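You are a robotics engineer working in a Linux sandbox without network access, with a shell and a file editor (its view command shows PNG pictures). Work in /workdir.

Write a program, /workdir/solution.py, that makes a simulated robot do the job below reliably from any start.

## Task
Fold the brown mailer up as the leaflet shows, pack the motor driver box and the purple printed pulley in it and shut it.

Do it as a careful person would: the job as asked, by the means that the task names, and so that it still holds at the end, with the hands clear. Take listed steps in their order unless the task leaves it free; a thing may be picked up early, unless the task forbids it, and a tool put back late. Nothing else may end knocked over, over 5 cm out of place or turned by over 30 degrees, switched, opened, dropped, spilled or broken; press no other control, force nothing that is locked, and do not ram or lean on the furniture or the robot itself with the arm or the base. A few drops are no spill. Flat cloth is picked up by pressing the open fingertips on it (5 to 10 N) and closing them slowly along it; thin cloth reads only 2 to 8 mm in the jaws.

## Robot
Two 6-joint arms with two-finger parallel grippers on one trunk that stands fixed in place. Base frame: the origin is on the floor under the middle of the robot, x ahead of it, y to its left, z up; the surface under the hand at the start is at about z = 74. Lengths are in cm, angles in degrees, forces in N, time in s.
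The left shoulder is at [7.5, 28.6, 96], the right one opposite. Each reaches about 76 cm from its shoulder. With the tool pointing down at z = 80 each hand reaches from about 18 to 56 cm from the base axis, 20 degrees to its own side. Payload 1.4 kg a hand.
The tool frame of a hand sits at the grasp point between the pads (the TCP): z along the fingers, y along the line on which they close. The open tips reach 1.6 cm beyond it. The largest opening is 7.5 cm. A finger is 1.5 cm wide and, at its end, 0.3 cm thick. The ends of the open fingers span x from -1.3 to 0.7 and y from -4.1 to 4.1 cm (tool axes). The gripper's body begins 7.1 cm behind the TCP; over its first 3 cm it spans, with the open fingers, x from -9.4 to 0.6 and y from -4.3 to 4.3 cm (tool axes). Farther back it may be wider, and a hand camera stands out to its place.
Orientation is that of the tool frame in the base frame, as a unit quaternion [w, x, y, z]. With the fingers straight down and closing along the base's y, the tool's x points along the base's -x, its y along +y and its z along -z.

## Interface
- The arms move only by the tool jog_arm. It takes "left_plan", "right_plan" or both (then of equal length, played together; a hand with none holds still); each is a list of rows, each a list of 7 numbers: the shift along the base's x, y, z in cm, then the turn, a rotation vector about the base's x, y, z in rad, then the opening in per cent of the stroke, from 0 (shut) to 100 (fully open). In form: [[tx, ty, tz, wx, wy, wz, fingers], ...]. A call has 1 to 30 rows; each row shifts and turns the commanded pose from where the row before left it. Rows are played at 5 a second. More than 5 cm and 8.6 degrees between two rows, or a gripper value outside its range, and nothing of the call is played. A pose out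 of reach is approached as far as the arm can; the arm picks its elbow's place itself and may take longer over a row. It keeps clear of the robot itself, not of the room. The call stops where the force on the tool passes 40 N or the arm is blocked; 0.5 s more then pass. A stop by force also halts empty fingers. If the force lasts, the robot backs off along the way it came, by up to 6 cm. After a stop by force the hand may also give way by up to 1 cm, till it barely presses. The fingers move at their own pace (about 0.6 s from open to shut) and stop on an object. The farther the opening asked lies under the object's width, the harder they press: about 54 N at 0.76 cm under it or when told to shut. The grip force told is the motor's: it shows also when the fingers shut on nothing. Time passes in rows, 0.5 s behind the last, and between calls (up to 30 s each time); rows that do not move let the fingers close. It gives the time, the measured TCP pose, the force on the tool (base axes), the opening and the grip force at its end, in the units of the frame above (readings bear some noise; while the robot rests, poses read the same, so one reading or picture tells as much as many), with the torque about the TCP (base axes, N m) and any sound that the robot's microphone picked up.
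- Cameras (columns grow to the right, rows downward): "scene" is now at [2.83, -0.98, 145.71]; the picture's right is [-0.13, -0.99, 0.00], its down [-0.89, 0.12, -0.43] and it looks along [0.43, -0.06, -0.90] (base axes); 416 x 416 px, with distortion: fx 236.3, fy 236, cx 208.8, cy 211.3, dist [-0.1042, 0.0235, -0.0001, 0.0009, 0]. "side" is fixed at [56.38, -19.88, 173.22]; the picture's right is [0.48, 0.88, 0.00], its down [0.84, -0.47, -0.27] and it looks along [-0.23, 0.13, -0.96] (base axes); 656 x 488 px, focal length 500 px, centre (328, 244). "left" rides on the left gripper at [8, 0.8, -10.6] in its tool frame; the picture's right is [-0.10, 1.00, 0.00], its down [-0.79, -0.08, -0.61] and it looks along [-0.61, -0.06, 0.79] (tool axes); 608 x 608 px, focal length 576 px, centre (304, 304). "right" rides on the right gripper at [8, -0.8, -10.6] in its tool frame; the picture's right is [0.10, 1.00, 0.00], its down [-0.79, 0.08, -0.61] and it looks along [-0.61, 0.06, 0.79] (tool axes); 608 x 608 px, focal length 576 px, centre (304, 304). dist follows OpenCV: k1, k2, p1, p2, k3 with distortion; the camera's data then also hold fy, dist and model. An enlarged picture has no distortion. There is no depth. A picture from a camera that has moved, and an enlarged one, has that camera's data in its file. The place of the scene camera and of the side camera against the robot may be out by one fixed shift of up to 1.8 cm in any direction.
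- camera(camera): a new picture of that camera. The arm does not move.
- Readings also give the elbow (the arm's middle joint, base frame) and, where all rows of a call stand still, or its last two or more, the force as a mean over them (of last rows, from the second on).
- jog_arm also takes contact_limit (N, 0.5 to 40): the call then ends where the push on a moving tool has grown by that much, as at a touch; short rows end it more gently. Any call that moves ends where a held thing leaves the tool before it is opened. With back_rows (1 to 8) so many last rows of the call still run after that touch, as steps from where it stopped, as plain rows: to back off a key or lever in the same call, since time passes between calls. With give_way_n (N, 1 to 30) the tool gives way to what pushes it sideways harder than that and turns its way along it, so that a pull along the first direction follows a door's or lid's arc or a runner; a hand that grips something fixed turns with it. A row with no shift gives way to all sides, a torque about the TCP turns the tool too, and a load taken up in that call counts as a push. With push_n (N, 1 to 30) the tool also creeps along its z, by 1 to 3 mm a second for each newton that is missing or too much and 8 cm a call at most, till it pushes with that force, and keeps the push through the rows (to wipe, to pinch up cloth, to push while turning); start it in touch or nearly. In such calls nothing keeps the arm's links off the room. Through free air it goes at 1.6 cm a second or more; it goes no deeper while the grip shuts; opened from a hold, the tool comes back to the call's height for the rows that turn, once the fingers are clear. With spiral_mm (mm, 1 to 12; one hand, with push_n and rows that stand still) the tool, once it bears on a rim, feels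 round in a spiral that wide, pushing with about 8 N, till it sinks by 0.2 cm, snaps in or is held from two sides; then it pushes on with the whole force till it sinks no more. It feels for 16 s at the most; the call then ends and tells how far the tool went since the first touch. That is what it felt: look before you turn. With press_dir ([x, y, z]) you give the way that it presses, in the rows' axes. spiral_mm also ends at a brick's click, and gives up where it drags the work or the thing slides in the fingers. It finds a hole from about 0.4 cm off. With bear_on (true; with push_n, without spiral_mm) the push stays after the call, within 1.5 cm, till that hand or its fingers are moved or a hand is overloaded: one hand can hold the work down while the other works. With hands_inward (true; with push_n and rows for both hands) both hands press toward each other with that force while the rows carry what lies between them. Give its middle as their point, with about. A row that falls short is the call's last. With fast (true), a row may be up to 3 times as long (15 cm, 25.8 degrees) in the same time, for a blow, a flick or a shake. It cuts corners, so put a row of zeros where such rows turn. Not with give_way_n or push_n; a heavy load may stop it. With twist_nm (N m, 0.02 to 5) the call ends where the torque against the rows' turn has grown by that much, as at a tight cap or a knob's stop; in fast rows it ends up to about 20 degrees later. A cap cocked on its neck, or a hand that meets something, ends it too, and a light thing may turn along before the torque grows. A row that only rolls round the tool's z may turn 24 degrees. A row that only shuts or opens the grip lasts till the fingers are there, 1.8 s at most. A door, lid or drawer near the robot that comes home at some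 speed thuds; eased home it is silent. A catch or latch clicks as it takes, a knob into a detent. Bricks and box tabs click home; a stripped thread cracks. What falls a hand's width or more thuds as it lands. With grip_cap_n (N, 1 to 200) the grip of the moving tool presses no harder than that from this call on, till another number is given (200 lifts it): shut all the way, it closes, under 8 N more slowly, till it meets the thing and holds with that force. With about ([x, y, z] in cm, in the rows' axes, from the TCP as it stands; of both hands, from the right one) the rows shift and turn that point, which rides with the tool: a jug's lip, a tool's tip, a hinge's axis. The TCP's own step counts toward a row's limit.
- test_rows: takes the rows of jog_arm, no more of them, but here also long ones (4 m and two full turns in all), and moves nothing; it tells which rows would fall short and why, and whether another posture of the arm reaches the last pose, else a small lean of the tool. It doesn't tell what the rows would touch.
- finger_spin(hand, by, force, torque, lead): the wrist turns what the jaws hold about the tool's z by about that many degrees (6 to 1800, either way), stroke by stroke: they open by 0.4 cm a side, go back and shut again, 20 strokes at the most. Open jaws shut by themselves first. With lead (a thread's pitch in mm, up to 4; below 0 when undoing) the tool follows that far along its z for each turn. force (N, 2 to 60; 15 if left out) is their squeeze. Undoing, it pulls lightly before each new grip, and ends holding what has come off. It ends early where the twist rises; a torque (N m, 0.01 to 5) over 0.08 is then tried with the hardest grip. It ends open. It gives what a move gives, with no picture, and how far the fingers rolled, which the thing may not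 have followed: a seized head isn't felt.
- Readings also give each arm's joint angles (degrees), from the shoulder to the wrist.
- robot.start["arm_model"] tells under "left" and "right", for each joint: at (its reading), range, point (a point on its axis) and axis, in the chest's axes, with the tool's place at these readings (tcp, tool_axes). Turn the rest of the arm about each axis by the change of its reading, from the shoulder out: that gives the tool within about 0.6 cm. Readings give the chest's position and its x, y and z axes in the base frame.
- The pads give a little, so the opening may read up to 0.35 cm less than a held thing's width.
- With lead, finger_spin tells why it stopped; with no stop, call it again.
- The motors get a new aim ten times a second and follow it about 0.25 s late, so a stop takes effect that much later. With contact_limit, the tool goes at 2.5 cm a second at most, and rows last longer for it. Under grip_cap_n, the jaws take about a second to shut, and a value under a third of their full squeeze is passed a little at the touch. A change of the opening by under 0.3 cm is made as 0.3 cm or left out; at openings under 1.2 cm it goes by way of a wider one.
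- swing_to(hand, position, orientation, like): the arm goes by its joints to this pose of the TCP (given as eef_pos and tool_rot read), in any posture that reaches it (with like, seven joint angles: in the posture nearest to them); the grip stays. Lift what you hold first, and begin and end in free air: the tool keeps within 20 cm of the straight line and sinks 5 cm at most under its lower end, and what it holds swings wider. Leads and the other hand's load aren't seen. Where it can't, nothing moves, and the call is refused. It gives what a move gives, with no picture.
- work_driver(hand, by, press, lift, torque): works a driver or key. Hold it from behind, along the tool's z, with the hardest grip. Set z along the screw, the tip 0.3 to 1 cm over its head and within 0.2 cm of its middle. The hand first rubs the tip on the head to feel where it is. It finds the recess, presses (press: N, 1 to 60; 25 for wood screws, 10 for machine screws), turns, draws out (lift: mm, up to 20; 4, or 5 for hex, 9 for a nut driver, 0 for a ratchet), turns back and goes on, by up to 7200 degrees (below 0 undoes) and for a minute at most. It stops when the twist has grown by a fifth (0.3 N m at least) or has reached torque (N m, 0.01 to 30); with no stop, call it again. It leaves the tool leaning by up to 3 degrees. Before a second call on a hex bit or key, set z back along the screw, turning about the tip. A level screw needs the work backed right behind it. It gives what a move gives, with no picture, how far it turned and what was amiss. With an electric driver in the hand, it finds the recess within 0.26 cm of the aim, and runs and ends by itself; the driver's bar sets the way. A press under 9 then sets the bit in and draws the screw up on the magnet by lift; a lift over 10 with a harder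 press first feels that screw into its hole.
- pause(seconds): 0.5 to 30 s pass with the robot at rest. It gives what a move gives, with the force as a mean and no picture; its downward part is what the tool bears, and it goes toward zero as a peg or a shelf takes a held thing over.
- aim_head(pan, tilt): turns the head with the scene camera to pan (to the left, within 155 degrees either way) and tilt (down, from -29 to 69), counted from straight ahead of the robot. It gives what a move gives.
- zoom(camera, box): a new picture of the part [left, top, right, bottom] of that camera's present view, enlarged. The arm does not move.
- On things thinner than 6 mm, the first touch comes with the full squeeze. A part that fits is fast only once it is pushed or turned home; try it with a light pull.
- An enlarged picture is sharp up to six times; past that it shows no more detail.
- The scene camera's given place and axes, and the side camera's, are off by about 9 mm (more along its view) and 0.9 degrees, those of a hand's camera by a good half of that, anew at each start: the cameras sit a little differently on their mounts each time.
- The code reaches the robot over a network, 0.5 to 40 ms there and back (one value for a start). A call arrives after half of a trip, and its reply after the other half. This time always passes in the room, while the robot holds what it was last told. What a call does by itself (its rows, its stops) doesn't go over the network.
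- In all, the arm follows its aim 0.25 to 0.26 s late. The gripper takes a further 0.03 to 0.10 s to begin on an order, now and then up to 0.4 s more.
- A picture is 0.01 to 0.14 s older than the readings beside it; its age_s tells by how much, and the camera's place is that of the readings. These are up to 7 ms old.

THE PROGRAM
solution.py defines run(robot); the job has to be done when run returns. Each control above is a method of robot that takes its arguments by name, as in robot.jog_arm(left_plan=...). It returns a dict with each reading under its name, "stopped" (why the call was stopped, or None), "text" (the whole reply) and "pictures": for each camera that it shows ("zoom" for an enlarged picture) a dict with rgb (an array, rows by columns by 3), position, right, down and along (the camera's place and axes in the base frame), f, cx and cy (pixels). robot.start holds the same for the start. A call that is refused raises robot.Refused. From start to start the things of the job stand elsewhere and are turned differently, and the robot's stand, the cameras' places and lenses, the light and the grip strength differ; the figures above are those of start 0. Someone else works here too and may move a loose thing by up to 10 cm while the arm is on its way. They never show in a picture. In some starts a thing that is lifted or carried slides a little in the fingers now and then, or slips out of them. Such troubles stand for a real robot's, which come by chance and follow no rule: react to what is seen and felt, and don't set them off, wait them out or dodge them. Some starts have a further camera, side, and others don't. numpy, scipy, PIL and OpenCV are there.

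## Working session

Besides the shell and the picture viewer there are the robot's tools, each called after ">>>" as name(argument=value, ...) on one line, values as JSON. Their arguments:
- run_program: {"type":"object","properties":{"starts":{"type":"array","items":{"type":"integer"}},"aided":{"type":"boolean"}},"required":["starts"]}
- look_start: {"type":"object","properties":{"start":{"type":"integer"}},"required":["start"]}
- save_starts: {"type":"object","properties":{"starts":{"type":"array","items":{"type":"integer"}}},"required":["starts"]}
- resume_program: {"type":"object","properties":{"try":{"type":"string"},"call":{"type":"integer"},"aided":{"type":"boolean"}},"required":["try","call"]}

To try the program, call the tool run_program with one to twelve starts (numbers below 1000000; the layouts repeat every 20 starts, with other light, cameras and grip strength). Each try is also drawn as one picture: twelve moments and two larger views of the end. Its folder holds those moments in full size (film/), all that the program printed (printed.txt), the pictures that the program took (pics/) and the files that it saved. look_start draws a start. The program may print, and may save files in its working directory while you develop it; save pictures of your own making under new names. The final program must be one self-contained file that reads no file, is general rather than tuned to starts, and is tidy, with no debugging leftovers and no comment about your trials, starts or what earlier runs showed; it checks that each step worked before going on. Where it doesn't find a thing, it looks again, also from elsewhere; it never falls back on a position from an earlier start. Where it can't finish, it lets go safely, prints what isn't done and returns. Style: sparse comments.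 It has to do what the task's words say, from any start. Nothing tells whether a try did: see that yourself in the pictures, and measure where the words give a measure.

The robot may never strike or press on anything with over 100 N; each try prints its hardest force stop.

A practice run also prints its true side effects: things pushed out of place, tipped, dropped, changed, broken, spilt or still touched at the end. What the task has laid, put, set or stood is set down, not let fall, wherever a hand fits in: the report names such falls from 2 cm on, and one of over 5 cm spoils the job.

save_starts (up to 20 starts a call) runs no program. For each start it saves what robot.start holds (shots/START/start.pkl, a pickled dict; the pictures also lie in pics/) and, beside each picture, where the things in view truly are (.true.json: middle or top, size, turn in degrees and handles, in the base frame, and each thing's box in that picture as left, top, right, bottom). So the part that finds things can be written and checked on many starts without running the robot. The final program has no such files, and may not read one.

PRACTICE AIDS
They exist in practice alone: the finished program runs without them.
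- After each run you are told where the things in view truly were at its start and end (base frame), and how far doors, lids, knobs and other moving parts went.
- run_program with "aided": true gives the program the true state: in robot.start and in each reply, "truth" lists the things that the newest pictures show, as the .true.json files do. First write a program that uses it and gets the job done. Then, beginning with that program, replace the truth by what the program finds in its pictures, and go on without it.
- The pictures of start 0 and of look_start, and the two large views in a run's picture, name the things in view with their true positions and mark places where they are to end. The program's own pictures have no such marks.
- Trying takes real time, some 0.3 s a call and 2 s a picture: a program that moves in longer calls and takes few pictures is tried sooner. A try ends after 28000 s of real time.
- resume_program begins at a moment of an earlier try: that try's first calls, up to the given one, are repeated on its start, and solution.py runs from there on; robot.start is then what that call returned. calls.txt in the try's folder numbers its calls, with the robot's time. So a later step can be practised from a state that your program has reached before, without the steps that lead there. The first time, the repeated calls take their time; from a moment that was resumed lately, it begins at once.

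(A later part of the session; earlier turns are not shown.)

```bash
cd /workdir; sed -n 1080,1535p solution.py
```

```text
            self.release(-side)
            self.leave_wing()
        raise Failed("the lid's wing could not be lifted")

    def slide_to_work(self):
        """Bends the lid and the back wall up by the wing, and draws the blank to where it is folded."""
        side = self.lead
        self.go(side, *(self.on_wing(back, 0, wing) for back, wing in ((15, 45), (30, 42), (48, 40))), self.on_wing(78, 0, 38, steep=22))
        self.go(side, self.on_wing(45, 0, 38, steep=10), step=2.5)
        self.release(-side)
        self.go(-side, self.pressing(-side, 3, 20, 8), step=4)
        start, goal = self.card, Card(WORK_X, self.lane, 0)
        way = np.r_[(goal.place.origin - start.place.origin)[:2], -start.place.yaw]
        self.go(side, *(self.on_wing(45, 0, 38, steep=10, card=start.changed(way * k)) for k in (0.5, 1)), turn=4)
        self.card = goal.bent((("wing", side), 26))
        self.go(side, self.on_wing(33, 0, 28, steep=10))
        self.go(side, self.on_wing(33, 0, 28, 4, 10), rest=2)
        self.go(side, self.on_wing(33, 0, 28, 4, 10, 6), step=2.5)
        if self.look(("back", 30))[0] < 16 or np.linalg.norm(self.card.place.origin - goal.place.origin) > 4:
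            raise Failed("the back wall did not come up with the wing")

    def press_back(self):
        """Pushes the back wall over and presses it far enough down to make it stand upright by itself."""
        side, rest = self.lead, self.card.angles["back"]

        def pose(angle, radius, v, behind, angles, force=0.0):
            at = (WALL_U + radius * cos(angle) + behind * sin(angle), v, THICK / 2 + radius * sin(angle) - behind * cos(angle))
            return self.at(side, at, angles, force=(-0.35 * force, 0, -force))

        def behind(angle, v=3.5, clear=None):
            clear = clear or np.interp(angle, (30, 90), (3.5, 0.7))
            return pose(angle, 18, v, clear, (0, np.interp(angle, (50, 90), (50, 45)), np.interp(angle, (30, 90), (20, 0))))

        self.go(side, behind(rest, 17, 3.5), step=4)
        self.go(side, behind(rest, clear=3.5), *(behind(angle) for angle in (50, 70, 88) if angle > rest), step=2.5)
        self.go(side, pose(96, 12.5, 4, 0.5, (0, 42, 0)), pose(110, 11, 4.5, 0.4, (0, 40, 0)), pose(124, 10.5, 5, 0.3, (0, 38, 0)), step=2)
        self.go(side, pose(130, 10, 5, 0.2, (-45, 20, 15)), pose(134, 8, 4, 0.2, (-90, 0, 20)), pose(137, 5.4, 3, 0.2, (-90, 0, 20)), turn=7.5)
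        for angle, force in ((145, 8), (151, 13), (155, 16), (157, 19), (158, 22), (159, 26), (160, 30)):
            self.go(side, pose(angle, 5.4, 3, 0.14, (-90, 0, 20), force), step=1.0, rest=1)
            u, _, z = self.tip(side)
            if np.degrees(np.arctan2(z - 0.2, u - WALL_U)) > 159:
                break
        self.go(side, pose(150, 5.4, 3, 0.14, (-90, 0, 20)), pose(135, 7, 4, 0.5, (-90, 0, 20)), pose(128, 11, 5, 0.5, (-45, 20, 15)),
                pose(115, 15, 5, 1, (0, 40, 0)), pose(95, 17, 5, 2, (0, 42, 0)), pose(80, 18, 5, 3, (0, 45, 0)), pose(80, 18, 17, 3, (0, 45, 0)),
                step=2.5, turn=7.5)

    def raise_back(self):
        side = self.lead
        for _ in range(3):
            self.hold(-side, 0, 19)
            self.press_back()
            self.release(-side)
            self.park(-side)
            self.card = self.card.bent(*((("back ear", s), -29) for s in NAME), ("lid", 3))
            self.look(("back", 91))
            self.look(("lid", self.card.angles["lid"]), (("wing", side), 26))
            if self.card.angles["back"] > 86:
                return
        if self.card.angles["back"] < 80:
            raise Failed("the back wall would not stand")

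    def on_front(self, side, front, base=0.0, gap=0.0, out=0.0, aside=0.0, force=0.0):
        card = self.card.bent(("base", base), ("front", front))
        return pushing(side, card.pose("front", side, (-7.4, 5.9, -aside), FRONT_GRIP, gap, (0, 0, 1.6 + out)), -force * Z)

    def raise_front(self):
        """The leading hand tips the blank back by its wing, so that the other can pinch the front wall and fold it."""
        side, other = self.lead, -self.lead
        for _ in range(3):
            back, lid, wing = (self.card.angles[crease] for crease in ("back", "lid", ("wing", side)))
            self.go(side, self.on_wing(back, lid, wing, 6, 45, 7), step=4)
            self.go(side, self.on_wing(back, lid, wing, 6, 45), step=2)
            self.go(side, self.on_wing(back, lid, wing, 0, 45), rest=4)
            if self.pinches_card(side):
                break
            self.arms.grip(side, 6)
            self.go(side, self.on_wing(back, lid, wing, 6, 45, 7), step=3)
            self.look(("back", back), (("wing", side), wing))
        else:
            raise Failed("the upright lid could not be taken by its wing")

        def grip(back, wing=30.0, gap=0.0, out=0.0):
            return self.on_wing(back, lid - 3, wing, gap, 45, out)

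        slope = back - 47
        self.go(side, grip(slope + 16, 35), step=2)
        for _ in range(5):
            self.go(side, grip(slope, 40), step=2, rest=3)
            self.card = self.card.bent(("back", slope), (("wing", side), 40))
            base, = self.look(("base", 32))
            if 27 < base < 42:
                self.travel(other, self.on_front(other, 65 - base, base, OPEN, 7, 1.2), 18)
                self.go(other, self.on_front(other, 65 - base, base, OPEN, 0, 1.2), step=2)
                self.go(other, self.on_front(other, 65 - base, base, 3, 0, 0.5), self.on_front(other, 65 - base, base), rest=4)
                if self.pinches_card(other):
                    break
                self.arms.grip(other, 3)
                self.go(other, self.on_front(other, 65 - base, base, 3, 7), step=3)
            slope += np.clip(base - 34, -12, 12)
        else:
            raise Failed("the front wall could not be pinched")
        self.both({other: [self.on_front(other, 60, 18), self.on_front(other, 92)], side: [grip(slope + 16), grip(87)]}, turn=5)
        self.go(other, self.on_front(other, 89, force=6))
        self.card = self.card.bent(("base", 0), ("back", 84), ("front", 87), (("wing", side), 30), *((("back ear", s), -20) for s in NAME))
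        self.look()
        if lid > 5:
            self.go(side, self.on_wing(100, -12 - lid, 0, 0, 45), step=1.0, rest=1)
            lid = 2
        self.go(side, grip(87, 0), grip(90, -np.clip(0.75 * wing, 18, 32)))
        self.go(side, grip(85, 0))
        self.go(side, grip(85, 0, 4), rest=2)
        self.go(side, grip(85, 0, 4, 7), step=3)
        self.card = self.card.bent((("wing", side), 0), ("lid", lid))
        if self.look(("front", 87))[0] < 65 or not self.pinches_card(other):
            raise Failed("the front wall is not held upright")


BOX_X = 36.5


class Sides(Folding):
    def steady(self, roll=0.0, force=6):
        """Sets the box on the table, or lifts its far side, with the hand that holds it."""
        side, place = self.holder, self.stand
        pose = carried(self.grip, Pose(place.origin, place.R, 0.0))
        pivot, turn = place.point(0, side * SIDE_V), rot(place.R[:, 0], -side * roll)
        self.go(side, pushing(side, Pose(pivot + turn @ (pose.p - pivot), turn @ pose.R, 0.0), -force * Z), turn=4)

    def settle(self):
        self.steady(force=1)
        self.steady()
        self.card = Card(*self.stand.origin[:2], 0, self.card.angles)
        self.look()

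    def set_box(self):
        side = self.holder = -self.lead
        wall = Card(0, 0, 0, {"front": 89})
        pose = wall.pose("front", side, (-7.0, self.tip(side)[1], 0), FRONT_GRIP)
        self.grip, self.stand = shifted(pose, -TABLE * Z), Place(BOX_X, self.lane, 0)
        self.settle()

    def behind_ear(self, side, wall, angle, angles, shift=(0, 0, 0)):
        ear, u = (wall + " ear", side), WALL_U + 1.7
        frame = self.card.bent((ear, angle)).frame(ear)
        at = self.card.place.local(frame.p + frame.R @ vec(-u if wall == "front" else u, side * (EAR_V + 3.8), -0.5))
        return self.at(side, at * vec(1, side, 1) + shift, angles)

    def sweep_ear(self, side, wall, angles, way):
        def pose(angle, shift=(0, 0, 0)):
            return self.behind_ear(side, wall, angle, angles, shift)

        self.travel(side, pose(way[0], (0, 6, 3)), 7)
        self.go(side, pose(way[0]), step=2.5)
        self.go(side, *map(pose, way[1:-1]), step=2)
        self.go(side, pose(way[-1]), step=1.0, rest=1)
        self.go(side, *(pose(angle) for angle in (120, 85) if angle < way[-1]), pose(70, (0, 3, 4)), step=2.5)

    def fold_ears(self, side):
        ears = ("back ear", side), ("front ear", side)
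        for _ in range(3):
            back, front = (self.card.angles[ear] for ear in ears)
            if back < 25:
                self.sweep_ear(side, "back", (0, 58, 8), (-55, -10, 30, 65, 95))
            if back < 68:
                self.sweep_ear(side, "back", (-90, -28, 31), (25, 70, 105, 135, 170))
            if front < 68:
                self.sweep_ear(side, "front", (-90, 0, 35), (-25, 10, 45, 80, 110, 135, 166))
            self.go(side, self.at(side, (-1, 24, 9), (0, 45, 15)), step=4, turn=7.5)
            if min(self.look(*((ear, 82) for ear in ears))) >= 68:
                return
        raise Failed(f"the {NAME[side]} ears would not stay folded")

    def beside(self, side, v, z, tilt, pitch, gap=0.0, force=None):
        """Across a side wall; v and z place the inner finger's tip."""
        return self.at(side, (-0.5, v, z), (0, tilt, pitch), gap, (0, -gap / 2, 1.6), force)

    def astride(self, side, z, tilt, gap, down=0):
        """Across a side wall, the outer finger against its top."""
        return self.beside(side, 9.47 - gap * cos(tilt) - (6 - z) * sin(tilt), z, tilt, 26, gap, (0, 0, -down))

    def behind_side(self, side, angle):
        """The fingertip under the side wall's far end when that stands at this angle."""
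        tilt, pitch = (np.interp(angle, (20, 40, 52, 65, 78, 90), way) for way in ((55, 50, 45, 38, 30, 20), (5, 10, 16, 22, 26, 26)))
        return self.beside(side, SIDE_V + 10.8 * cos(angle) + 0.5 * sin(angle), 0.14 + 10.8 * sin(angle) - 0.5 * cos(angle), tilt, pitch)

    def push_side_up(self, side, *angles):
        self.go(side, *(self.behind_side(side, angle) for angle in (*angles, 52, 65)))
        self.go(side, self.behind_side(side, 78), self.behind_side(side, 90), step=1.2)
        self.card = self.card.bent((("top", side), 7), (("inner", side), 6))
        return self.look((("outer", side), 80))[0] > 55

    def raise_side(self, side):
        """The holding hand tips the box, so that the other's fingertip gets under the flat side wall."""
        for roll in (12, 14, 16):
            self.go(side, self.beside(side, 23.5, 2.5, 52, 5), step=3)
            self.steady(roll, 0)
            self.go(side, self.beside(side, 23, 0.5, 52, 5), self.beside(side, 19.8, 0.5, 52, 5))
            self.steady()
            if self.push_side_up(side, *((20, 40) if self.look((("outer", side), 5))[0] < 20 else ())):
                self.card = self.card.bent((("back ear", side), 89), (("front ear", side), 89))
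                return
            self.card = self.card.bent((("top", side), 0), (("inner", side), 0))
            self.go(side, self.beside(side, 23.5, 11, 40, 15), step=3)
        raise Failed(f"the {NAME[side]} side wall could not be raised")

    def nudge_back(self, side, u):
        """A fingertip behind the lid sets the back wall upright, or its ear would bar the side wall's roll."""
        def pose(u, v):
            return self.at(side, (u, v, 13), (0, 52, 2))

        back, lid = self.card.angles["back"], self.card.angles["lid"]
        behind = WALL_U + HEIGHT * cos(back) + 7.3 * cos(back + lid) / sin(back + lid) + 2.6
        self.go(side, pose(0, 21), pose(behind, 19), pose(behind, 6), step=3)
        self.go(side, pose(u, 6), step=1, rest=1)
        self.go(side, pose(behind, 6), pose(behind, 19), pose(0, 23), step=3)
        self.card = self.card.bent(("back", 89))

    def right_back(self, side):
        """Lets the side wall sink while the back wall is set upright, and raises it again."""
        for u in (5.4, 5.2, 5.0):
            self.go(side, *(self.behind_side(side, angle) for angle in (65, 40, 30)), self.beside(side, 22, 9, 52, 5), step=2)
            self.nudge_back(side, u)
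            self.go(side, self.beside(side, 22.5, 5, 55, 5), self.behind_side(side, 25), step=3)
            if self.push_side_up(side, 40) and self.card.angles["back"] > 84:
                return

    def roll_side(self, side, again):
        """The inner finger rolls the inner wall over and down while the outer finger backs the outer wall."""
        def over(angle, gap):
            return self.beside(side, SIDE_V - 5 * sin(angle) + 0.2 * cos(angle), 6 + 5 * cos(angle) + 0.2 * sin(angle), 20, 26, gap)

        def down(angle, tilt):
            v, z = 8.67 - 4.3 * cos(angle) - 0.14 * sin(angle), 6 - 4.3 * sin(angle)
            return self.beside(side, v, z, tilt, 26, (9.5 - v) / cos(tilt) + (6 - z) * max(0, -sin(tilt)))

        def under(v, z, tilt):
            return self.beside(side, v - OPEN * cos(tilt), z + OPEN * sin(tilt), tilt, 26, OPEN)

        if again:
            self.go(side, under(18, 9, 45), under(17, 2.5, 45), step=3, turn=7.5)
            self.go(side, under(13, 2.8, 45), under(11.3, 3.5, 45), under(9.9, 4.2, 35), over(85, 5.8), step=0.8)
        else:
            self.go(side, over(10, 1), over(35, 5.8), over(60, 5.8), over(85, 5.8), step=0.8)
        self.go(side, down(10, 15), down(30, 5), down(50, -5), step=0.8)
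        self.go(side, shifted(down(62, -12), -0.8 * Z), step=0.8, rest=1)
        z = self.tip(side)[2] - 0.2
        self.go(side, self.astride(side, z, -12, 3.0), step=0.8)
        self.go(side, self.astride(side, z + 0.3, -12, 1.25), step=1.0, rest=4)
        self.go(side, self.astride(side, z, -4, 1.25, 5), step=1.0, turn=1.2, rest=1)

    def knead_side(self, side, clicks):
        """Rubs the inner wall down in a light grip, so that its tabs find their slots."""
        for squeeze, down in ((11, 15), (17, 23)):
            if self.arms.clicks < clicks + 2:
                self.go(side, self.astride(side, 2.4, -1, 1.8), rest=1)
                self.go(side, self.astride(side, 2.4, -3, 1.2)._replace(gap=0.0), rest=6, grip_cap_n=squeeze)
                self.go(side, self.astride(side, 2.2, -3, 1.2, down)._replace(gap=0.0), step=0.4, rest=1)
                self.go(side, self.astride(side, self.tip(side)[2], -3, 1.2)._replace(gap=0.0))
        self.go(side, self.beside(side, 7, 1.5, 0, 26, 4), rest=1, grip_cap_n=200)
        self.go(side, self.beside(side, 7, 9, 0, 26, 4), step=3)

    def seat_side(self, side, forces, clicks):
        """Presses on the wall's top till both tabs have clicked into their slots."""
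        def pose(z, force=0):
            return self.at(side, (-0.8, 8.8, z), (-90, 0, 12), 3.0, force=(0, 0, -force))

        self.go(side, pose(9), step=3, turn=7.5)
        self.go(side, pose(6.3), step=1.5)
        for force in forces:
            self.go(side, pose(6.1, force), step=1.0, rest=1)
            if self.arms.clicks >= clicks + 2:
                break
        self.go(side, pose(6.3), pose(9))

    def lock_side(self, side):
        clicks = self.arms.clicks
        for attempt in range(8):
            if attempt and self.card.angles["back"] < 85:
                self.nudge_back(side, 5)
            self.roll_side(side, attempt > 0)
            self.knead_side(side, clicks)
            if self.arms.clicks < clicks + 2:
                self.seat_side(side, (10, 18, 26), clicks)
            locked = self.arms.clicks > clicks
            angles = (90, 80, 99) if locked else (52, 54, 63)
            self.card = self.card.bent(*zip((("outer", side), ("top", side), ("inner", side)), angles))
            self.look()
            if locked:
                return
        raise Failed(f"the {NAME[side]} side wall's tabs did not lock")

    def change_hands(self):
        """The free hand takes the box by its finished side wall, and the other lets go of the front wall."""
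        side, other = -self.holder, self.holder
        self.go(side, self.beside(side, 7, 9, 0, 48, 4), step=3, turn=7.5)
        self.go(side, self.beside(side, 7, 3.2, 0, 48, 4), step=2)
        self.go(side, self.beside(side, 9, 3.2, 0, 48), rest=5, grip_cap_n=30)
        if not 0.4 < self.arms.read(side).gap < 1.6:
            raise Failed("the finished side wall could not be gripped")
        self.holder, self.stand = side, Place(BOX_X + 1.3, self.lane, 0)
        self.grip = relative(self.arms.aim[side], Pose(self.card.place.origin, self.card.place.R, 0.0))
        here = self.arms.read(other)
        self.go(other, here._replace(gap=0.0))
        self.go(other, here._replace(gap=2.5), rest=2)
        self.go(other, shifted(here._replace(gap=2.5), 9 * Z), step=3)
        self.go(other, self.at(other, (-2, 22, 10), (-45, 20, 20)), step=4, turn=7.5)
        self.settle()


GRASP_Z, GRASP_PITCH, RESTING_U = 0.55, 26, 0.8


class Packing(Sides):
    def let_go_of_box(self):
        """Lets go of the side wall, and presses it home again in case the grip has eased its tabs."""
        side = self.holder
        self.go(-side, self.at(-side, (-3, 22, 12), (0, 0, 20), OPEN), step=4, turn=7.5)
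        self.steady(force=0)
        self.arms.grip(side, 3.5, grip_cap_n=200)
        self.go(side, shifted(self.arms.aim[side], 8 * Z), step=3)
        self.look()
        self.seat_side(side, (10, 18), self.arms.clicks)
        self.go(side, self.at(side, (-3, 22, 12), (0, 0, 20), OPEN), step=4)
        self.park()

    def in_box(self, place):
        u, v, _ = self.card.place.local(place.origin)
        return abs(u) < WALL_U and abs(v) < SIDE_V

    def grasp_for(self, kind, place):
        """The grasp across the thing that leaves the arm most room."""
        side, options = kind.side, []
        yaws = np.arange(0, 360, 180 if kind is DRIVER else 15) + place.yaw
        if self.in_box(place):
            yaws = [max(yaws, key=lambda yaw: cos(yaw - self.card.place.yaw))]
        for yaw in yaws:
            gap = kind.width + 1.2 if self.in_box(place) else OPEN
            pose = Place(*place.origin[:2], yaw).pose(side, (-kind.ahead, 0, GRASP_Z), tool(0, 0, GRASP_PITCH), gap)
            room = min(joint_room(side, pose), joint_room(side, shifted(pose, 6 * Z)), 10 * stand_room(side, pose))
            options.append((min(room, 12) - 0.03 * abs(joints(side, pose)[0][5]), pose))
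        return max(options, key=lambda option: option[0])[1]

    def holds(self, kind):
        return abs(self.arms.read(kind.side).gap - kind.width) < 0.7

    def between_fingers(self, side):
        """The fine detail that the hand's camera shows of what the hand holds."""
        view = self.eyes.hand(side)
        column, row = view.centre.astype(int)
        return (view.light - cv2.GaussianBlur(view.light, (0, 0), 4))[row - 124:row + 96, column - 110:column + 110]

    def stand_by(self, side):
        hand = self.arms.aim[side]
        self.go(side, shifted(hand, max(0, TABLE + 10 - hand.p[2]) * vec(-0.1, 0, 1)), step=3)
        self.go(side, self.at(side, (-3, 22, 12), (0, 0, 20), hand.gap), step=4, turn=7.5)
        self.park(side)

    def pick(self, kind, place):
        """Grips the thing; False if it was not there."""
        side, pose = kind.side, self.grasp_for(kind, place)
        self.travel(side, shifted(pose, 4 * Z), 10)
        seen = spot(self.eyes.hand(side), kind, place.origin, 4)
        if not seen or np.linalg.norm(seen.origin - place.origin) > 2.5:
            return False
        turn = (seen.yaw - place.yaw + 90) % 180 - 90
        pose = carried(shifted(pose, -place.origin), Pose(seen.origin, rot(Z, turn), 0.0))
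        self.go(side, shifted(pose, 3 * Z), pose, step=2)
        self.arms.grip(side, 0.0, rest=7, grip_cap_n=16)
        self.load = kind
        return self.holds(kind)

    def set_down(self):
        """Lowers whatever the hand still holds to the table, and lets it go."""
        side, gap = self.load.side, self.load.width + 1.2
        hand = self.arms.aim[side]
        if self.holds(self.load):
            self.arms.move({side: shifted(hand, (TABLE + GRASP_Z - (hand.p + hand.R @ TIP)[2]) * Z)}, step=1.0)
        self.arms.grip(side, gap, grip_cap_n=200)
        self.load = None

    def carry(self, kind, height):
        """Takes the held thing into the box, unless it slides or slips on the way."""
        side, u = kind.side, RESTING_U - kind.ahead
        gripped = self.between_fingers(side)[50:-50, 50:-50]

        def pose(u, v, z):
            return self.at(side, (u, v, GRASP_Z + z), (0, 0, GRASP_PITCH))

        def firm():
            match = cv2.matchTemplate(self.between_fingers(side), gripped, cv2.TM_CCOEFF_NORMED)
            slide = np.hypot(*np.subtract(np.unravel_index(match.argmax(), match.shape), 50))
            return self.holds(kind) and slide < kind.play

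        hand, beside = self.arms.aim[side], pose(-1.5, 17, height)
        self.go(side, shifted(hand, height * Z), beside, step=3, turn=7.5)
        self.look()
        if not firm():
            return
        self.go(side, pose(-1.5, 16, 7.8), pose(u - 0.9, 3.5, 7.8), step=2.5)
        if firm():
            self.go(side, pose(u - 0.7, 3.5, 4), step=1.5)
            if self.arms.lag(side)[2] < 1.0:
                return self.go(side, pose(u - 0.4, 3.5, 2), pose(u, 3.5, 0.4), step=0.8)
        self.go(side, pose(u - 0.9, 3.5, 9), pose(-1.5, 17, 9), step=2.5)

    def lies_well(self, kind, place):
        """In the box, and the driver box clear of where the tuck flap goes."""
        ahead, turn = self.card.place.local(place.origin)[0], place.yaw - self.card.place.yaw
        return self.in_box(place) and (kind is PULLEY or ahead - 4 * abs(cos(turn)) - 2.4 * abs(sin(turn)) > -4.6 and ahead < 2.2)

    def pack(self, kind):
        for _ in range(7):
            self.look()
            place = self.find(kind)
            if self.lies_well(kind, place):
                return
            if self.pick(kind, place):
                self.carry(kind, 7.8 if self.in_box(place) else 2.5)
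            if self.load:
                self.set_down()
            self.stand_by(kind.side)
        raise Failed(f"the {kind.name} could not be put in the mailer")


UPRIGHT = rot(Y, 90)
LID_RESTS = [(92, 88), (74, 100), (52, 33), (48, 60), (38, 45), (24, 38), (8, 38)]
CLOSING_X, LID, WING_BENT = 34.5, TUCK_U - LID_U, 83
AJAR, DOWN = 22, 62
TUCK_WAY = [(9, 42, 7), (16, 48, 7), (23, 53, 7), (30, 57, 7), (36, 62, 7), (40, 70, 7), (43, 79, 6), (45, 87, 4.9), (46, 95, 4.5), (47, 103, 4.5),
            (49, 109, 4.2), (53, 110, 4.2), (57, 110, 4.2), (61, 110, 4.2), (65, 110, 4.2)]


def tuck_point(lid, tuck, radius):
    """The u and z of a point on the tuck flap's outer face."""
    along_lid, along_tuck = (vec(-sin(angle), cos(angle)) for angle in (lid, lid + tuck))
    return vec(WALL_U, HEIGHT + THICK / 2) + LID * along_lid + radius * along_tuck + THICK / 2 * vec(along_tuck[1], -along_tuck[0])


def gauge_tuck(beside, above, card):
    """The card with the tuck flap as it shows in a view from the side and one from above."""
    rough = max(range(20, 112, 3), key=lambda tuck: cover(beside, card.bent(("tuck", tuck))))
    x, _ = fit(lambda x: [(view, card.bent(("tuck", x[3]))) for view in (beside.moved(x[:3], np.zeros(3)), above)],
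               vec(0, 0, 0, rough), (0.4, 0.4, 0.4, 8), (1.0, 0.7, 0.5, 0.3), trust=0.1)
    return card.bent(("tuck", x[3]))


def tuck_way(rest):
    """The stations of a fingertip on the flap's face. It holds by friction only while the lid's spring balances the flap's."""
    way, spring = [], np.maximum(rest, 18)
    for lid, tuck, gap in TUCK_WAY:
        radius = np.interp(tuck, (50, 70), (4.3, 3.8))
        strain = 1.15 * (tuck - rest[1]) / spring[1] * (1 + LID / radius * cos(tuck))
        balanced = min(rest[0] + spring[0] * min(strain, 1), np.interp(tuck, (79, 95), (60, 53)))
        lid = balanced if strain < 1 and tuck < 80 else max(lid, balanced, min(rest[0] + 8, 53))
        if tuck > min(rest[1] + 3, 100):
            way.append((lid, tuck, gap, tuck_point(lid, tuck, radius)))
```

```bash
cd /workdir; cat src/main.py; grep -n '#' solution.py; grep -n -i -E 'note\(|truth|open\(|pickle|imwrite|start [0-9]|trial|debug|TODO' solution.py; grep -n 'print' solution.py
```

```text
from lid import *


class Mailing(Closing):
    def let_go(self):
        """Sets down what is held, opens the fingers and draws the hands clear."""
        if self.load:
            self.set_down()
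        self.arms.move({side: self.arms.read(side)._replace(gap=self.arms.aim[side].gap) for side in NAME}, step=2)
        hands = {side: pose._replace(gap=min(self.arms.read(side).gap + 2.5, OPEN)) for side, pose in self.arms.aim.items()}
        self.arms.move(hands, rest=3, grip_cap_n=200)
        for side in NAME:
            self.arms.move({side: shifted(hands[side], -8 * hands[side].R[:, 2])}, step=2)
            self.park(side)

    def persist(self, step, *things):
        """Takes a step that begins with empty hands, and anew if it goes wrong."""
        for _ in range(2):
            try:
                return step(*things)
            except Failed as error:
                print(f"Trying again: {error}.")
                self.let_go()
        step(*things)

    def survey(self):
        self.calibrate()
        self.choose_lane()

    def fold_ends(self):
        self.take_wing()
        self.slide_to_work()
        self.raise_back()
        self.raise_front()
        self.set_box()

    def fold_first_side(self):
        self.fold_ears(self.lead)
        self.raise_side(self.lead)
        self.right_back(self.lead)
        self.lock_side(self.lead)

    def fold_second_side(self):
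        self.change_hands()
        self.fold_ears(-self.lead)
        self.raise_side(-self.lead)
        self.lock_side(-self.lead)
        self.let_go_of_box()


def run(robot):
    job = Mailing(robot)
    steps = [("find the mailer and the two things", lambda: job.persist(job.survey)),
             ("fold the back and front walls up", job.fold_ends),
             ("fold and lock the first side wall", job.fold_first_side),
             ("fold and lock the second side wall", job.fold_second_side),
             ("pack the motor driver box", lambda: job.persist(job.pack, DRIVER)),
             ("pack the purple printed pulley", lambda: job.persist(job.pack, PULLEY)),
             ("shut the mailer", lambda: job.persist(job.shut))]
    for k, (_, step) in enumerate(steps):
        try:
            step()
        except Exception as error:
            print(f"Stopped: {error}. Not done: {'; '.join(name for name, _ in steps[k:])}.")
            try:
                job.let_go()
            except robot.Refused:
                print("The hands could not be drawn clear.")
            return
    print("The mailer is folded, packed and shut.")
758:PULLEY = Kind("purple printed pulley", RIGHT, 4.9, 4.9, 1.7, 0.0, 40)
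1802:                print(f"Trying again: {error}.")
1838:             ("pack the purple printed pulley", lambda: job.persist(job.pack, PULLEY)),
1844:            print(f"Stopped: {error}. Not done: {'; '.join(name for name, _ in steps[k:])}.")
1848:                print("The hands could not be drawn clear.")
1850:    print("The mailer is folded, packed and shut.")
```

>>> run_program(starts=[240,241,242,243,244,245,246,247,248,249])

```text
start 240: the program ran to its end; ended at 542 s after 381 calls; force stops 0; side effects: none; picture: runs/120_start240/film.png
truly, at the start (base frame, cm): brown mailer middle [30.0, -4.5, 74.1], turned -104.0 degrees; motor driver box middle [47.5, 23.6, 74.9], turned 25.0 degrees; brown mailer inside top [30.4, -4.6, 74.3], turned -104.0 degrees; purple printed pulley middle [46.8, -41.5, 74.8], turned -176.0 degrees; brown mailer left outer wall middle [33.0, 7.4, 74.1], turned to -0.0 degrees (shut 90.0, open 0.0); brown mailer left wall top middle [33.8, 10.6, 74.1], turned to 0.0 degrees (shut 90.0, open 0.0); brown mailer left inner wall middle [34.6, 13.8, 74.1], turned to 0.0 degrees (shut 90.0, open 0.0); brown mailer left front ear middle [24.8, 8.5, 74.1], turned to -0.0 degrees (shut 90.0, open 0.0); brown mailer left back ear middle [40.7, 4.5, 74.1], turned to 0.0 degrees (shut 90.0, open 0.0); brown mailer front wall middle [21.9, -2.5, 74.1], turned to 0.0 degrees (shut 90.0, open 0.0); brown mailer back wall middle [38.1, -6.5, 74.1], turned to -0.0 degrees (shut 90.0, open 0.0); brown mailer left lid wing middle [48.6, 1.5, 74.1], turned to 0.0 degrees (shut 90.0, open 0.0); brown mailer lid middle [46.1, -8.5, 74.1], turned to -0.0 degrees (shut 90.0, open 0.0); brown mailer right outer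 wall middle [27.0, -16.4, 74.1], turned to -0.0 degrees (shut 90.0, open 0.0); brown mailer right front ear middle [19.3, -13.5, 74.1], turned to -0.0 degrees (shut 90.0, open 0.0); teal t-shirt middle [56.9, -57.0, 77.5], its own corners (two of the hem, then the upper outer ends) [[48.8, -56.6, 74.2], [56.4, -54.7, 74.1], [58.5, -66.9, 74.1], [50.8, -49.7, 74.3]], the middle of its top edge [66.1, -62.3, 74.2], 17% lying open
truly, at the end (base frame, cm): brown mailer middle [34.4, 0.2, 74.1], turned -91.0 degrees; motor driver box middle [35.1, 4.0, 75.2], turned -1.0 degrees; brown mailer inside top [34.8, 0.2, 74.3], turned -91.0 degrees; purple printed pulley middle [34.8, -3.4, 75.1], turned -161.0 degrees; napkin middle [54.6, 38.8, 76.2], its own corners [[44.9, 40.8, 75.0], [49.1, 30.5, 74.1], [51.6, 31.9, 74.1], [65.3, 48.3, 74.1]], 23% lying open; brown mailer left wall top middle [34.5, 9.2, 80.1], turned to 80.9 degrees (shut 90.0, open 0.0); brown mailer right wall top middle [34.3, -8.8, 80.1], turned to 79.5 degrees (shut 90.0, open 0.0); brown mailer left front ear middle [31.4, 9.2, 77.0], turned to 89.5 degrees (shut 90.0, open 0.0); brown mailer left outer wall middle [34.5, 9.5, 77.1], turned to 89.6 degrees (shut 90.0, open 0.0); brown mailer right front ear middle [31.2, -8.8, 77.0], turned to 89.5 degrees (shut 90.0, open 0.0); brown mailer right outer wall middle [34.3, -9.2, 77.1], turned to 89.6 degrees (shut 90.0, open 0.0); brown mailer left inner wall middle [34.4, 8.8, 77.3], turned to 98.3 degrees (shut 90.0, open 0.0); brown mailer left lid wing middle [34.5, 8.4, 77.7], turned to 89.0 degrees (shut 90.0, open 0.0); brown mailer right inner wall middle [34.3, -8.5, 77.3], turned to 99.7 degrees (shut 90.0, open 0.0); brown mailer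 right lid wing middle [34.4, -8.1, 77.7], turned to 89.0 degrees (shut 90.0, open 0.0); brown mailer left back ear middle [37.4, 9.2, 76.9], turned to 89.5 degrees (shut 90.0, open 0.0)
truly, parts that move: brown mailer left outer wall turns from 90 (shut) to 0 (open) degrees: -0 at the start, -0 to 90.4 on the way, 89.6 at the end; brown mailer left wall top turns from 90 (shut) to 0 (open) degrees: 0 at the start, -0.2 to 99.4 on the way, 80.9 at the end; brown mailer left inner wall turns from 90 (shut) to 0 (open) degrees: 0 at the start, 0 to 109.3 on the way, 98.3 at the end; brown mailer left front ear turns from 90 (shut) to 0 (open) degrees: -0 at the start, -0 to 159.9 on the way, 89.5 at the end; brown mailer left back ear turns from 90 (shut) to 0 (open) degrees: 0 at the start, -50.7 to 152.4 on the way, 89.5 at the end; brown mailer front wall turns from 90 (shut) to 0 (open) degrees: 0 at the start, 0 to 90 on the way, 89.3 at the end; brown mailer back wall turns from 90 (shut) to 0 (open) degrees: -0 at the start, -0 to 155.9 on the way, 91.1 at the end; brown mailer left lid wing turns from 90 (shut) to 0 (open) degrees: 0 at the start, 0 to 164.9 on the way, 89 at the end
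The mailer is folded, packed and shut.

start 241: the program ran to its end; ended at 544 s after 387 calls; force stops 0; side effects: none; picture: runs/120_start241/film.png
truly, at the start (base frame, cm): brown mailer middle [33.2, 3.5, 74.1], turned -108.0 degrees; motor driver box middle [44.3, 35.8, 74.9], turned -89.0 degrees; brown mailer inside top [33.6, 3.4, 74.3], turned -108.0 degrees; purple printed pulley middle [50.7, -26.0, 74.8], turned -170.0 degrees; brown mailer right outer wall middle [29.4, -8.2, 74.1], turned to -0.0 degrees (shut 90.0, open 0.0); brown mailer right back ear middle [37.5, -9.8, 74.1], turned to 0.0 degrees (shut 90.0, open 0.0); brown mailer right wall top middle [28.4, -11.3, 74.1], turned to 0.0 degrees (shut 90.0, open 0.0); brown mailer right inner wall middle [27.4, -14.4, 74.1], turned to 0.0 degrees (shut 90.0, open 0.0); brown mailer right front ear middle [21.9, -4.8, 74.1], turned to -0.0 degrees (shut 90.0, open 0.0); brown mailer back wall middle [41.2, 0.9, 74.1], turned to -0.0 degrees (shut 90.0, open 0.0); brown mailer right lid wing middle [45.8, -11.5, 74.1], turned to 0.0 degrees (shut 90.0, open 0.0); brown mailer front wall middle [25.3, 6.1, 74.1], turned to 0.0 degrees (shut 90.0, open 0.0); brown mailer lid middle [48.9, -1.6, 74.1], turned to -0.0 degrees (shut 90.0, open 0.0); brown mailer left back ear middle [44.5, 11.8, 74.1], turned to 0.0 degrees (shut 90.0, open 0.0); brown mailer tuck flap middle [56.4, -4.0, 74.1], turned to -0.0 degrees (shut 90.0, open 0.0); brown mailer left outer wall middle [37.0, 15.2, 74.1], turned to -0.0 degrees (shut 90.0, open 0.0)
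truly, at the end (base frame, cm): brown mailer middle [35.1, 0.6, 74.1], turned -90.0 degrees; motor driver box middle [36.2, 4.5, 75.2], turned 178.0 degrees; brown mailer inside top [35.5, 0.6, 74.3], turned -90.0 degrees; purple printed pulley middle [35.5, -2.9, 75.1], turned -171.0 degrees; brown mailer right wall top middle [35.1, -8.4, 80.1], turned to 80.6 degrees (shut 90.0, open 0.0); brown mailer left wall top middle [35.0, 9.6, 80.1], turned to 80.1 degrees (shut 90.0, open 0.0); brown mailer right front ear middle [32.1, -8.5, 77.0], turned to 89.5 degrees (shut 90.0, open 0.0); brown mailer right outer wall middle [35.1, -8.8, 77.1], turned to 89.6 degrees (shut 90.0, open 0.0); brown mailer left front ear middle [32.0, 9.6, 77.0], turned to 89.5 degrees (shut 90.0, open 0.0); brown mailer left outer wall middle [35.0, 9.9, 77.1], turned to 89.6 degrees (shut 90.0, open 0.0); brown mailer right inner wall middle [35.1, -8.1, 77.3], turned to 98.6 degrees (shut 90.0, open 0.0); brown mailer right lid wing middle [35.2, -7.6, 77.7], turned to 90.0 degrees (shut 90.0, open 0.0); brown mailer left inner wall middle [35.0, 9.2, 77.3], turned to 99.1 degrees (shut 90.0, open 0.0); brown mailer left lid wing middle [35.1, 8.8, 77.7], turned to 89.0 degrees (shut 90.0, open 0.0); brown mailer right back ear middle [38.1, -8.4, 76.9], turned to 89.5 degrees (shut 90.0, open 0.0); brown mailer left back ear middle [38.0, 9.6, 76.9], turned to 89.5 degrees (shut 90.0, open 0.0)
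truly, parts that move: brown mailer right outer wall turns from 90 (shut) to 0 (open) degrees: -0 at the start, -0 to 90.4 on the way, 89.6 at the end; brown mailer right back ear turns from 90 (shut) to 0 (open) degrees: 0 at the start, -47.1 to 156 on the way, 89.5 at the end; brown mailer right wall top turns from 90 (shut) to 0 (open) degrees: 0 at the start, -0.2 to 99.5 on the way, 80.6 at the end; brown mailer right inner wall turns from 90 (shut) to 0 (open) degrees: 0 at the start, 0 to 117.8 on the way, 98.6 at the end; brown mailer right front ear turns from 90 (shut) to 0 (open) degrees: -0 at the start, -0 to 163.7 on the way, 89.5 at the end; brown mailer back wall turns from 90 (shut) to 0 (open) degrees: -0 at the start, -0 to 154.9 on the way, 91.1 at the end; brown mailer right lid wing turns from 90 (shut) to 0 (open) degrees: 0 at the start, -0.4 to 167.7 on the way, 90 at the end; brown mailer front wall turns from 90 (shut) to 0 (open) degrees: 0 at the start, 0 to 89.4 on the way, 89.3 at the end
The mailer is folded, packed and shut.

start 242: the program ran to its end; ended at 586 s after 401 calls; force stops 0; side effects: none; picture: runs/120_start242/film.png
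truly, at the start (base frame, cm): brown mailer middle [35.9, -9.9, 74.1], turned -90.0 degrees; motor driver box middle [43.6, 28.6, 74.9], turned 94.0 degrees; brown mailer inside top [36.3, -9.9, 74.3], turned -90.0 degrees; purple printed pulley middle [47.7, -35.5, 74.8], turned 162.0 degrees; brown mailer right wall top middle [35.9, -25.5, 74.1], turned to 0.0 degrees (shut 90.0, open 0.0); brown mailer right inner wall middle [35.9, -28.7, 74.1], turned to 0.0 degrees (shut 90.0, open 0.0); brown mailer right outer wall middle [35.9, -22.2, 74.1], turned to -0.0 degrees (shut 90.0, open 0.0); brown mailer right front ear middle [27.7, -21.2, 74.1], turned to -0.0 degrees (shut 90.0, open 0.0); brown mailer right back ear middle [44.1, -21.3, 74.1], turned to 0.0 degrees (shut 90.0, open 0.0); brown mailer left front ear middle [27.8, 1.5, 74.1], turned to -0.0 degrees (shut 90.0, open 0.0); brown mailer front wall middle [27.6, -9.9, 74.1], turned to 0.0 degrees (shut 90.0, open 0.0); brown mailer left wall top middle [36.0, 5.7, 74.1], turned to 0.0 degrees (shut 90.0, open 0.0); brown mailer left inner wall middle [36.0, 8.9, 74.1], turned to 0.0 degrees (shut 90.0, open 0.0); brown mailer left outer wall middle [36.0, 2.4, 74.1], turned to -0.0 degrees (shut 90.0, open 0.0); brown mailer right lid wing middle [52.5, -20.3, 74.1], turned to 0.0 degrees (shut 90.0, open 0.0); brown mailer back wall middle [44.3, -9.9, 74.1], turned to -0.0 degrees (shut 90.0, open 0.0)
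truly, at the end (base frame, cm): brown mailer middle [34.0, 0.9, 74.1], turned -88.0 degrees; motor driver box middle [34.8, 4.6, 75.2], turned -179.0 degrees; brown mailer inside top [34.4, 0.9, 74.3], turned -88.0 degrees; purple printed pulley middle [34.4, -2.6, 75.1], turned 177.0 degrees; brown mailer left wall top middle [33.6, 9.9, 80.1], turned to 80.5 degrees (shut 90.0, open 0.0); brown mailer right wall top middle [34.3, -8.2, 80.1], turned to 76.9 degrees (shut 90.0, open 0.0); brown mailer left front ear middle [30.6, 9.7, 77.0], turned to 89.5 degrees (shut 90.0, open 0.0); brown mailer left outer wall middle [33.6, 10.2, 77.1], turned to 89.6 degrees (shut 90.0, open 0.0); brown mailer right front ear middle [31.2, -8.3, 77.0], turned to 89.5 degrees (shut 90.0, open 0.0); brown mailer right outer wall middle [34.3, -8.5, 77.1], turned to 89.7 degrees (shut 90.0, open 0.0); brown mailer left inner wall middle [33.6, 9.5, 77.3], turned to 98.7 degrees (shut 90.0, open 0.0); brown mailer left lid wing middle [33.7, 9.1, 77.7], turned to 89.0 degrees (shut 90.0, open 0.0); brown mailer right inner wall middle [34.3, -7.8, 77.3], turned to 102.2 degrees (shut 90.0, open 0.0); brown mailer left back ear middle [36.6, 10.0, 76.9], turned to 89.5 degrees (shut 90.0, open 0.0); brown mailer right lid wing middle [34.4, -7.4, 77.7], turned to 89.0 degrees (shut 90.0, open 0.0); napkin middle [59.6, 43.8, 76.2], its own corners [[49.9, 45.8, 75.0], [54.1, 35.5, 74.1], [56.6, 37.0, 74.1], [70.3, 53.4, 74.1]], 23% lying open
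truly, parts that move: brown mailer right wall top turns from 90 (shut) to 0 (open) degrees: 0 at the start, 0 to 91.6 on the way, 76.9 at the end; brown mailer right inner wall turns from 90 (shut) to 0 (open) degrees: 0 at the start, 0 to 114.7 on the way, 102.2 at the end; brown mailer right outer wall turns from 90 (shut) to 0 (open) degrees: -0 at the start, -0.4 to 90.4 on the way, 89.7 at the end; brown mailer right front ear turns from 90 (shut) to 0 (open) degrees: -0 at the start, -0 to 162.8 on the way, 89.5 at the end; brown mailer right back ear turns from 90 (shut) to 0 (open) degrees: 0 at the start, -47.2 to 155.6 on the way, 89.5 at the end; brown mailer left front ear turns from 90 (shut) to 0 (open) degrees: -0 at the start, -0 to 165.9 on the way, 89.5 at the end; brown mailer front wall turns from 90 (shut) to 0 (open) degrees: 0 at the start, 0 to 89.5 on the way, 89.3 at the end; brown mailer left wall top turns from 90 (shut) to 0 (open) degrees: 0 at the start, -0.2 to 99.4 on the way, 80.5 at the end
The mailer is folded, packed and shut.

start 243: the program ran to its end; ended at 543 s after 387 calls; force stops 0; side effects: none; picture: runs/120_start243/film.png
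truly, at the start (base frame, cm): brown mailer middle [30.6, 7.0, 74.1], turned -103.0 degrees; motor driver box middle [47.5, 45.5, 74.9], turned 92.0 degrees; brown mailer inside top [31.0, 6.9, 74.3], turned -103.0 degrees; purple printed pulley middle [45.7, -17.6, 74.8], turned 167.0 degrees; teal t-shirt middle [56.9, -37.0, 77.5], its own corners (two of the hem, then the upper outer ends) [[48.8, -36.6, 74.2], [56.4, -34.7, 74.1], [58.5, -46.9, 74.1], [50.8, -29.7, 74.3]], the middle of its top edge [66.1, -42.3, 74.2], 17% lying open; brown mailer left inner wall middle [34.9, 25.3, 74.1], turned to 0.0 degrees (shut 90.0, open 0.0); brown mailer left front ear middle [25.2, 20.0, 74.1], turned to -0.0 degrees (shut 90.0, open 0.0); brown mailer left wall top middle [34.2, 22.2, 74.1], turned to 0.0 degrees (shut 90.0, open 0.0); napkin middle [54.6, 58.8, 76.2], its own corners [[44.9, 60.8, 75.0], [49.1, 50.5, 74.1], [51.6, 51.9, 74.1], [65.3, 68.3, 74.1]], 23% lying open; brown mailer right inner wall middle [26.2, -11.3, 74.1], turned to 0.0 degrees (shut 90.0, open 0.0); brown mailer left outer wall middle [33.4, 19.0, 74.1], turned to -0.0 degrees (shut 90.0, open 0.0); brown mailer right wall top middle [27.0, -8.1, 74.1], turned to 0.0 degrees (shut 90.0, open 0.0); brown mailer right lid wing middle [44.3, -6.9, 74.1], turned to 0.0 degrees (shut 90.0, open 0.0); brown mailer right back ear middle [36.0, -5.9, 74.1], turned to 0.0 degrees (shut 90.0, open 0.0)
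truly, at the end (base frame, cm): brown mailer middle [33.6, 0.3, 74.1], turned -89.0 degrees; motor driver box middle [34.5, 3.9, 75.2], turned 3.0 degrees; brown mailer inside top [34.0, 0.3, 74.3], turned -89.0 degrees; purple printed pulley middle [34.3, -3.1, 75.1], turned 152.0 degrees; teal t-shirt middle [56.9, -37.0, 77.5], its own corners (two of the hem, then the upper outer ends) [[48.8, -36.6, 74.2], [56.4, -34.7, 74.1], [58.5, -46.9, 74.1], [50.8, -29.7, 74.3]], the middle of its top edge [66.1, -42.3, 74.2], 17% lying open; brown mailer right wall top middle [33.7, -8.8, 80.1], turned to 80.6 degrees (shut 90.0, open 0.0); brown mailer left wall top middle [33.4, 9.3, 80.1], turned to 80.5 degrees (shut 90.0, open 0.0); brown mailer right front ear middle [30.6, -8.8, 77.0], turned to 89.5 degrees (shut 90.0, open 0.0); brown mailer right outer wall middle [33.7, -9.1, 77.1], turned to 89.6 degrees (shut 90.0, open 0.0); brown mailer left front ear middle [30.4, 9.2, 77.0], turned to 89.5 degrees (shut 90.0, open 0.0); brown mailer left outer wall middle [33.4, 9.6, 77.1], turned to 89.6 degrees (shut 90.0, open 0.0); brown mailer right inner wall middle [33.7, -8.4, 77.3], turned to 98.6 degrees (shut 90.0, open 0.0); brown mailer left inner wall middle [33.4, 8.9, 77.3], turned to 98.7 degrees (shut 90.0, open 0.0); brown mailer right lid wing middle [33.8, -8.0, 77.7], turned to 89.0 degrees (shut 90.0, open 0.0); brown mailer left lid wing middle [33.5, 8.5, 77.7], turned to 89.0 degrees (shut 90.0, open 0.0); brown mailer right back ear middle [36.6, -8.7, 76.9], turned to 89.5 degrees (shut 90.0, open 0.0)
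truly, parts that move: brown mailer left inner wall turns from 90 (shut) to 0 (open) degrees: 0 at the start, 0 to 105 on the way, 98.7 at the end; brown mailer left front ear turns from 90 (shut) to 0 (open) degrees: -0 at the start, -0 to 161 on the way, 89.5 at the end; brown mailer left wall top turns from 90 (shut) to 0 (open) degrees: 0 at the start, 0 to 99.5 on the way, 80.5 at the end; brown mailer right inner wall turns from 90 (shut) to 0 (open) degrees: 0 at the start, 0 to 109.2 on the way, 98.6 at the end; brown mailer left outer wall turns from 90 (shut) to 0 (open) degrees: -0 at the start, -0.4 to 90.4 on the way, 89.6 at the end; brown mailer right wall top turns from 90 (shut) to 0 (open) degrees: 0 at the start, -0.2 to 99.4 on the way, 80.6 at the end; brown mailer right lid wing turns from 90 (shut) to 0 (open) degrees: 0 at the start, -0.9 to 165.3 on the way, 89 at the end; brown mailer right back ear turns from 90 (shut) to 0 (open) degrees: 0 at the start, -51.1 to 156.4 on the way, 89.5 at the end
The mailer is folded, packed and shut.

start 244: the program ran to its end; ended at 580 s after 398 calls; force stops 0; side effects: none; picture: runs/120_start244/film.png
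truly, at the start (base frame, cm): brown mailer middle [24.8, 11.4, 74.1], turned -95.0 degrees; motor driver box middle [37.4, 36.1, 74.9], turned 121.0 degrees; brown mailer inside top [25.2, 11.4, 74.3], turned -95.0 degrees; purple printed pulley middle [40.3, -22.5, 74.8], turned 138.0 degrees; brown mailer left wall top middle [26.2, 26.9, 74.1], turned to 0.0 degrees (shut 90.0, open 0.0); brown mailer left inner wall middle [26.5, 30.1, 74.1], turned to 0.0 degrees (shut 90.0, open 0.0); brown mailer left outer wall middle [25.9, 23.7, 74.1], turned to -0.0 degrees (shut 90.0, open 0.0); teal t-shirt middle [51.9, -42.0, 77.5], its own corners (two of the hem, then the upper outer ends) [[43.8, -41.6, 74.2], [51.4, -39.7, 74.1], [53.5, -51.9, 74.1], [45.8, -34.7, 74.3]], the middle of its top edge [61.1, -47.3, 74.2], 17% lying open; brown mailer left back ear middle [34.0, 22.0, 74.1], turned to 0.0 degrees (shut 90.0, open 0.0); brown mailer left front ear middle [17.6, 23.5, 74.1], turned to -0.0 degrees (shut 90.0, open 0.0); brown mailer left lid wing middle [42.2, 20.2, 74.1], turned to 0.0 degrees (shut 90.0, open 0.0); brown mailer back wall middle [33.1, 10.6, 74.1], turned to -0.0 degrees (shut 90.0, open 0.0); brown mailer front wall middle [16.5, 12.1, 74.1], turned to 0.0 degrees (shut 90.0, open 0.0); brown mailer lid middle [41.3, 9.9, 74.1], turned to -0.0 degrees (shut 90.0, open 0.0); brown mailer tuck flap middle [49.0, 9.2, 74.1], turned to -0.0 degrees (shut 90.0, open 0.0); brown mailer right back ear middle [31.9, -0.7, 74.1], turned to 0.0 degrees (shut 90.0, open 0.0)
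truly, at the end (base frame, cm): brown mailer middle [33.6, -0.2, 74.1], turned -92.0 degrees; motor driver box middle [34.5, 3.5, 75.2], turned 178.0 degrees; brown mailer inside top [34.0, -0.2, 74.3], turned -92.0 degrees; purple printed pulley middle [33.7, -3.4, 75.1], turned 121.0 degrees; teal t-shirt middle [51.9, -42.0, 77.5], its own corners (two of the hem, then the upper outer ends) [[43.8, -41.6, 74.2], [51.4, -39.7, 74.1], [53.5, -51.9, 74.1], [45.8, -34.7, 74.3]], the middle of its top edge [61.1, -47.3, 74.2], 17% lying open; napkin middle [49.6, 53.8, 76.2], its own corners [[39.9, 55.8, 75.0], [44.1, 45.5, 74.1], [46.6, 46.9, 74.1], [60.3, 63.3, 74.1]], 23% lying open; brown mailer right wall top middle [33.3, -9.2, 80.1], turned to 80.8 degrees (shut 90.0, open 0.0); brown mailer left wall top middle [33.9, 8.8, 80.1], turned to 79.7 degrees (shut 90.0, open 0.0); brown mailer right outer wall middle [33.3, -9.6, 77.1], turned to 89.6 degrees (shut 90.0, open 0.0); brown mailer right inner wall middle [33.4, -8.9, 77.3], turned to 98.5 degrees (shut 90.0, open 0.0); brown mailer left front ear middle [30.8, 8.9, 77.0], turned to 89.5 degrees (shut 90.0, open 0.0); brown mailer right lid wing middle [33.4, -8.4, 77.7], turned to 90.2 degrees (shut 90.0, open 0.0); brown mailer left outer wall middle [33.9, 9.1, 77.1], turned to 89.6 degrees (shut 90.0, open 0.0); brown mailer right back ear middle [36.3, -9.3, 76.9], turned to 89.5 degrees (shut 90.0, open 0.0); brown mailer left inner wall middle [33.9, 8.4, 77.3], turned to 99.5 degrees (shut 90.0, open 0.0); brown mailer left lid wing middle [33.9, 8.0, 77.7], turned to 89.0 degrees (shut 90.0, open 0.0)
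truly, parts that move: brown mailer left wall top turns from 90 (shut) to 0 (open) degrees: 0 at the start, 0 to 94 on the way, 79.7 at the end; brown mailer left inner wall turns from 90 (shut) to 0 (open) degrees: 0 at the start, 0 to 111.8 on the way, 99.5 at the end; brown mailer left outer wall turns from 90 (shut) to 0 (open) degrees: -0 at the start, -0.5 to 90.4 on the way, 89.6 at the end; brown mailer left back ear turns from 90 (shut) to 0 (open) degrees: 0 at the start, -48.1 to 155 on the way, 89.5 at the end; brown mailer left front ear turns from 90 (shut) to 0 (open) degrees: -0 at the start, -0 to 162.2 on the way, 89.5 at the end; brown mailer left lid wing turns from 90 (shut) to 0 (open) degrees: 0 at the start, -18.6 to 165.5 on the way, 89 at the end; brown mailer back wall turns from 90 (shut) to 0 (open) degrees: -0 at the start, -0 to 155.1 on the way, 91.2 at the end; brown mailer front wall turns from 90 (shut) to 0 (open) degrees: 0 at the start, 0 to 90.2 on the way, 89.2 at the end
The mailer is folded, packed and shut.

start 245: the program ran to its end; ended at 551 s after 380 calls; force stops 0; side effects: none; picture: runs/120_start245/film.png
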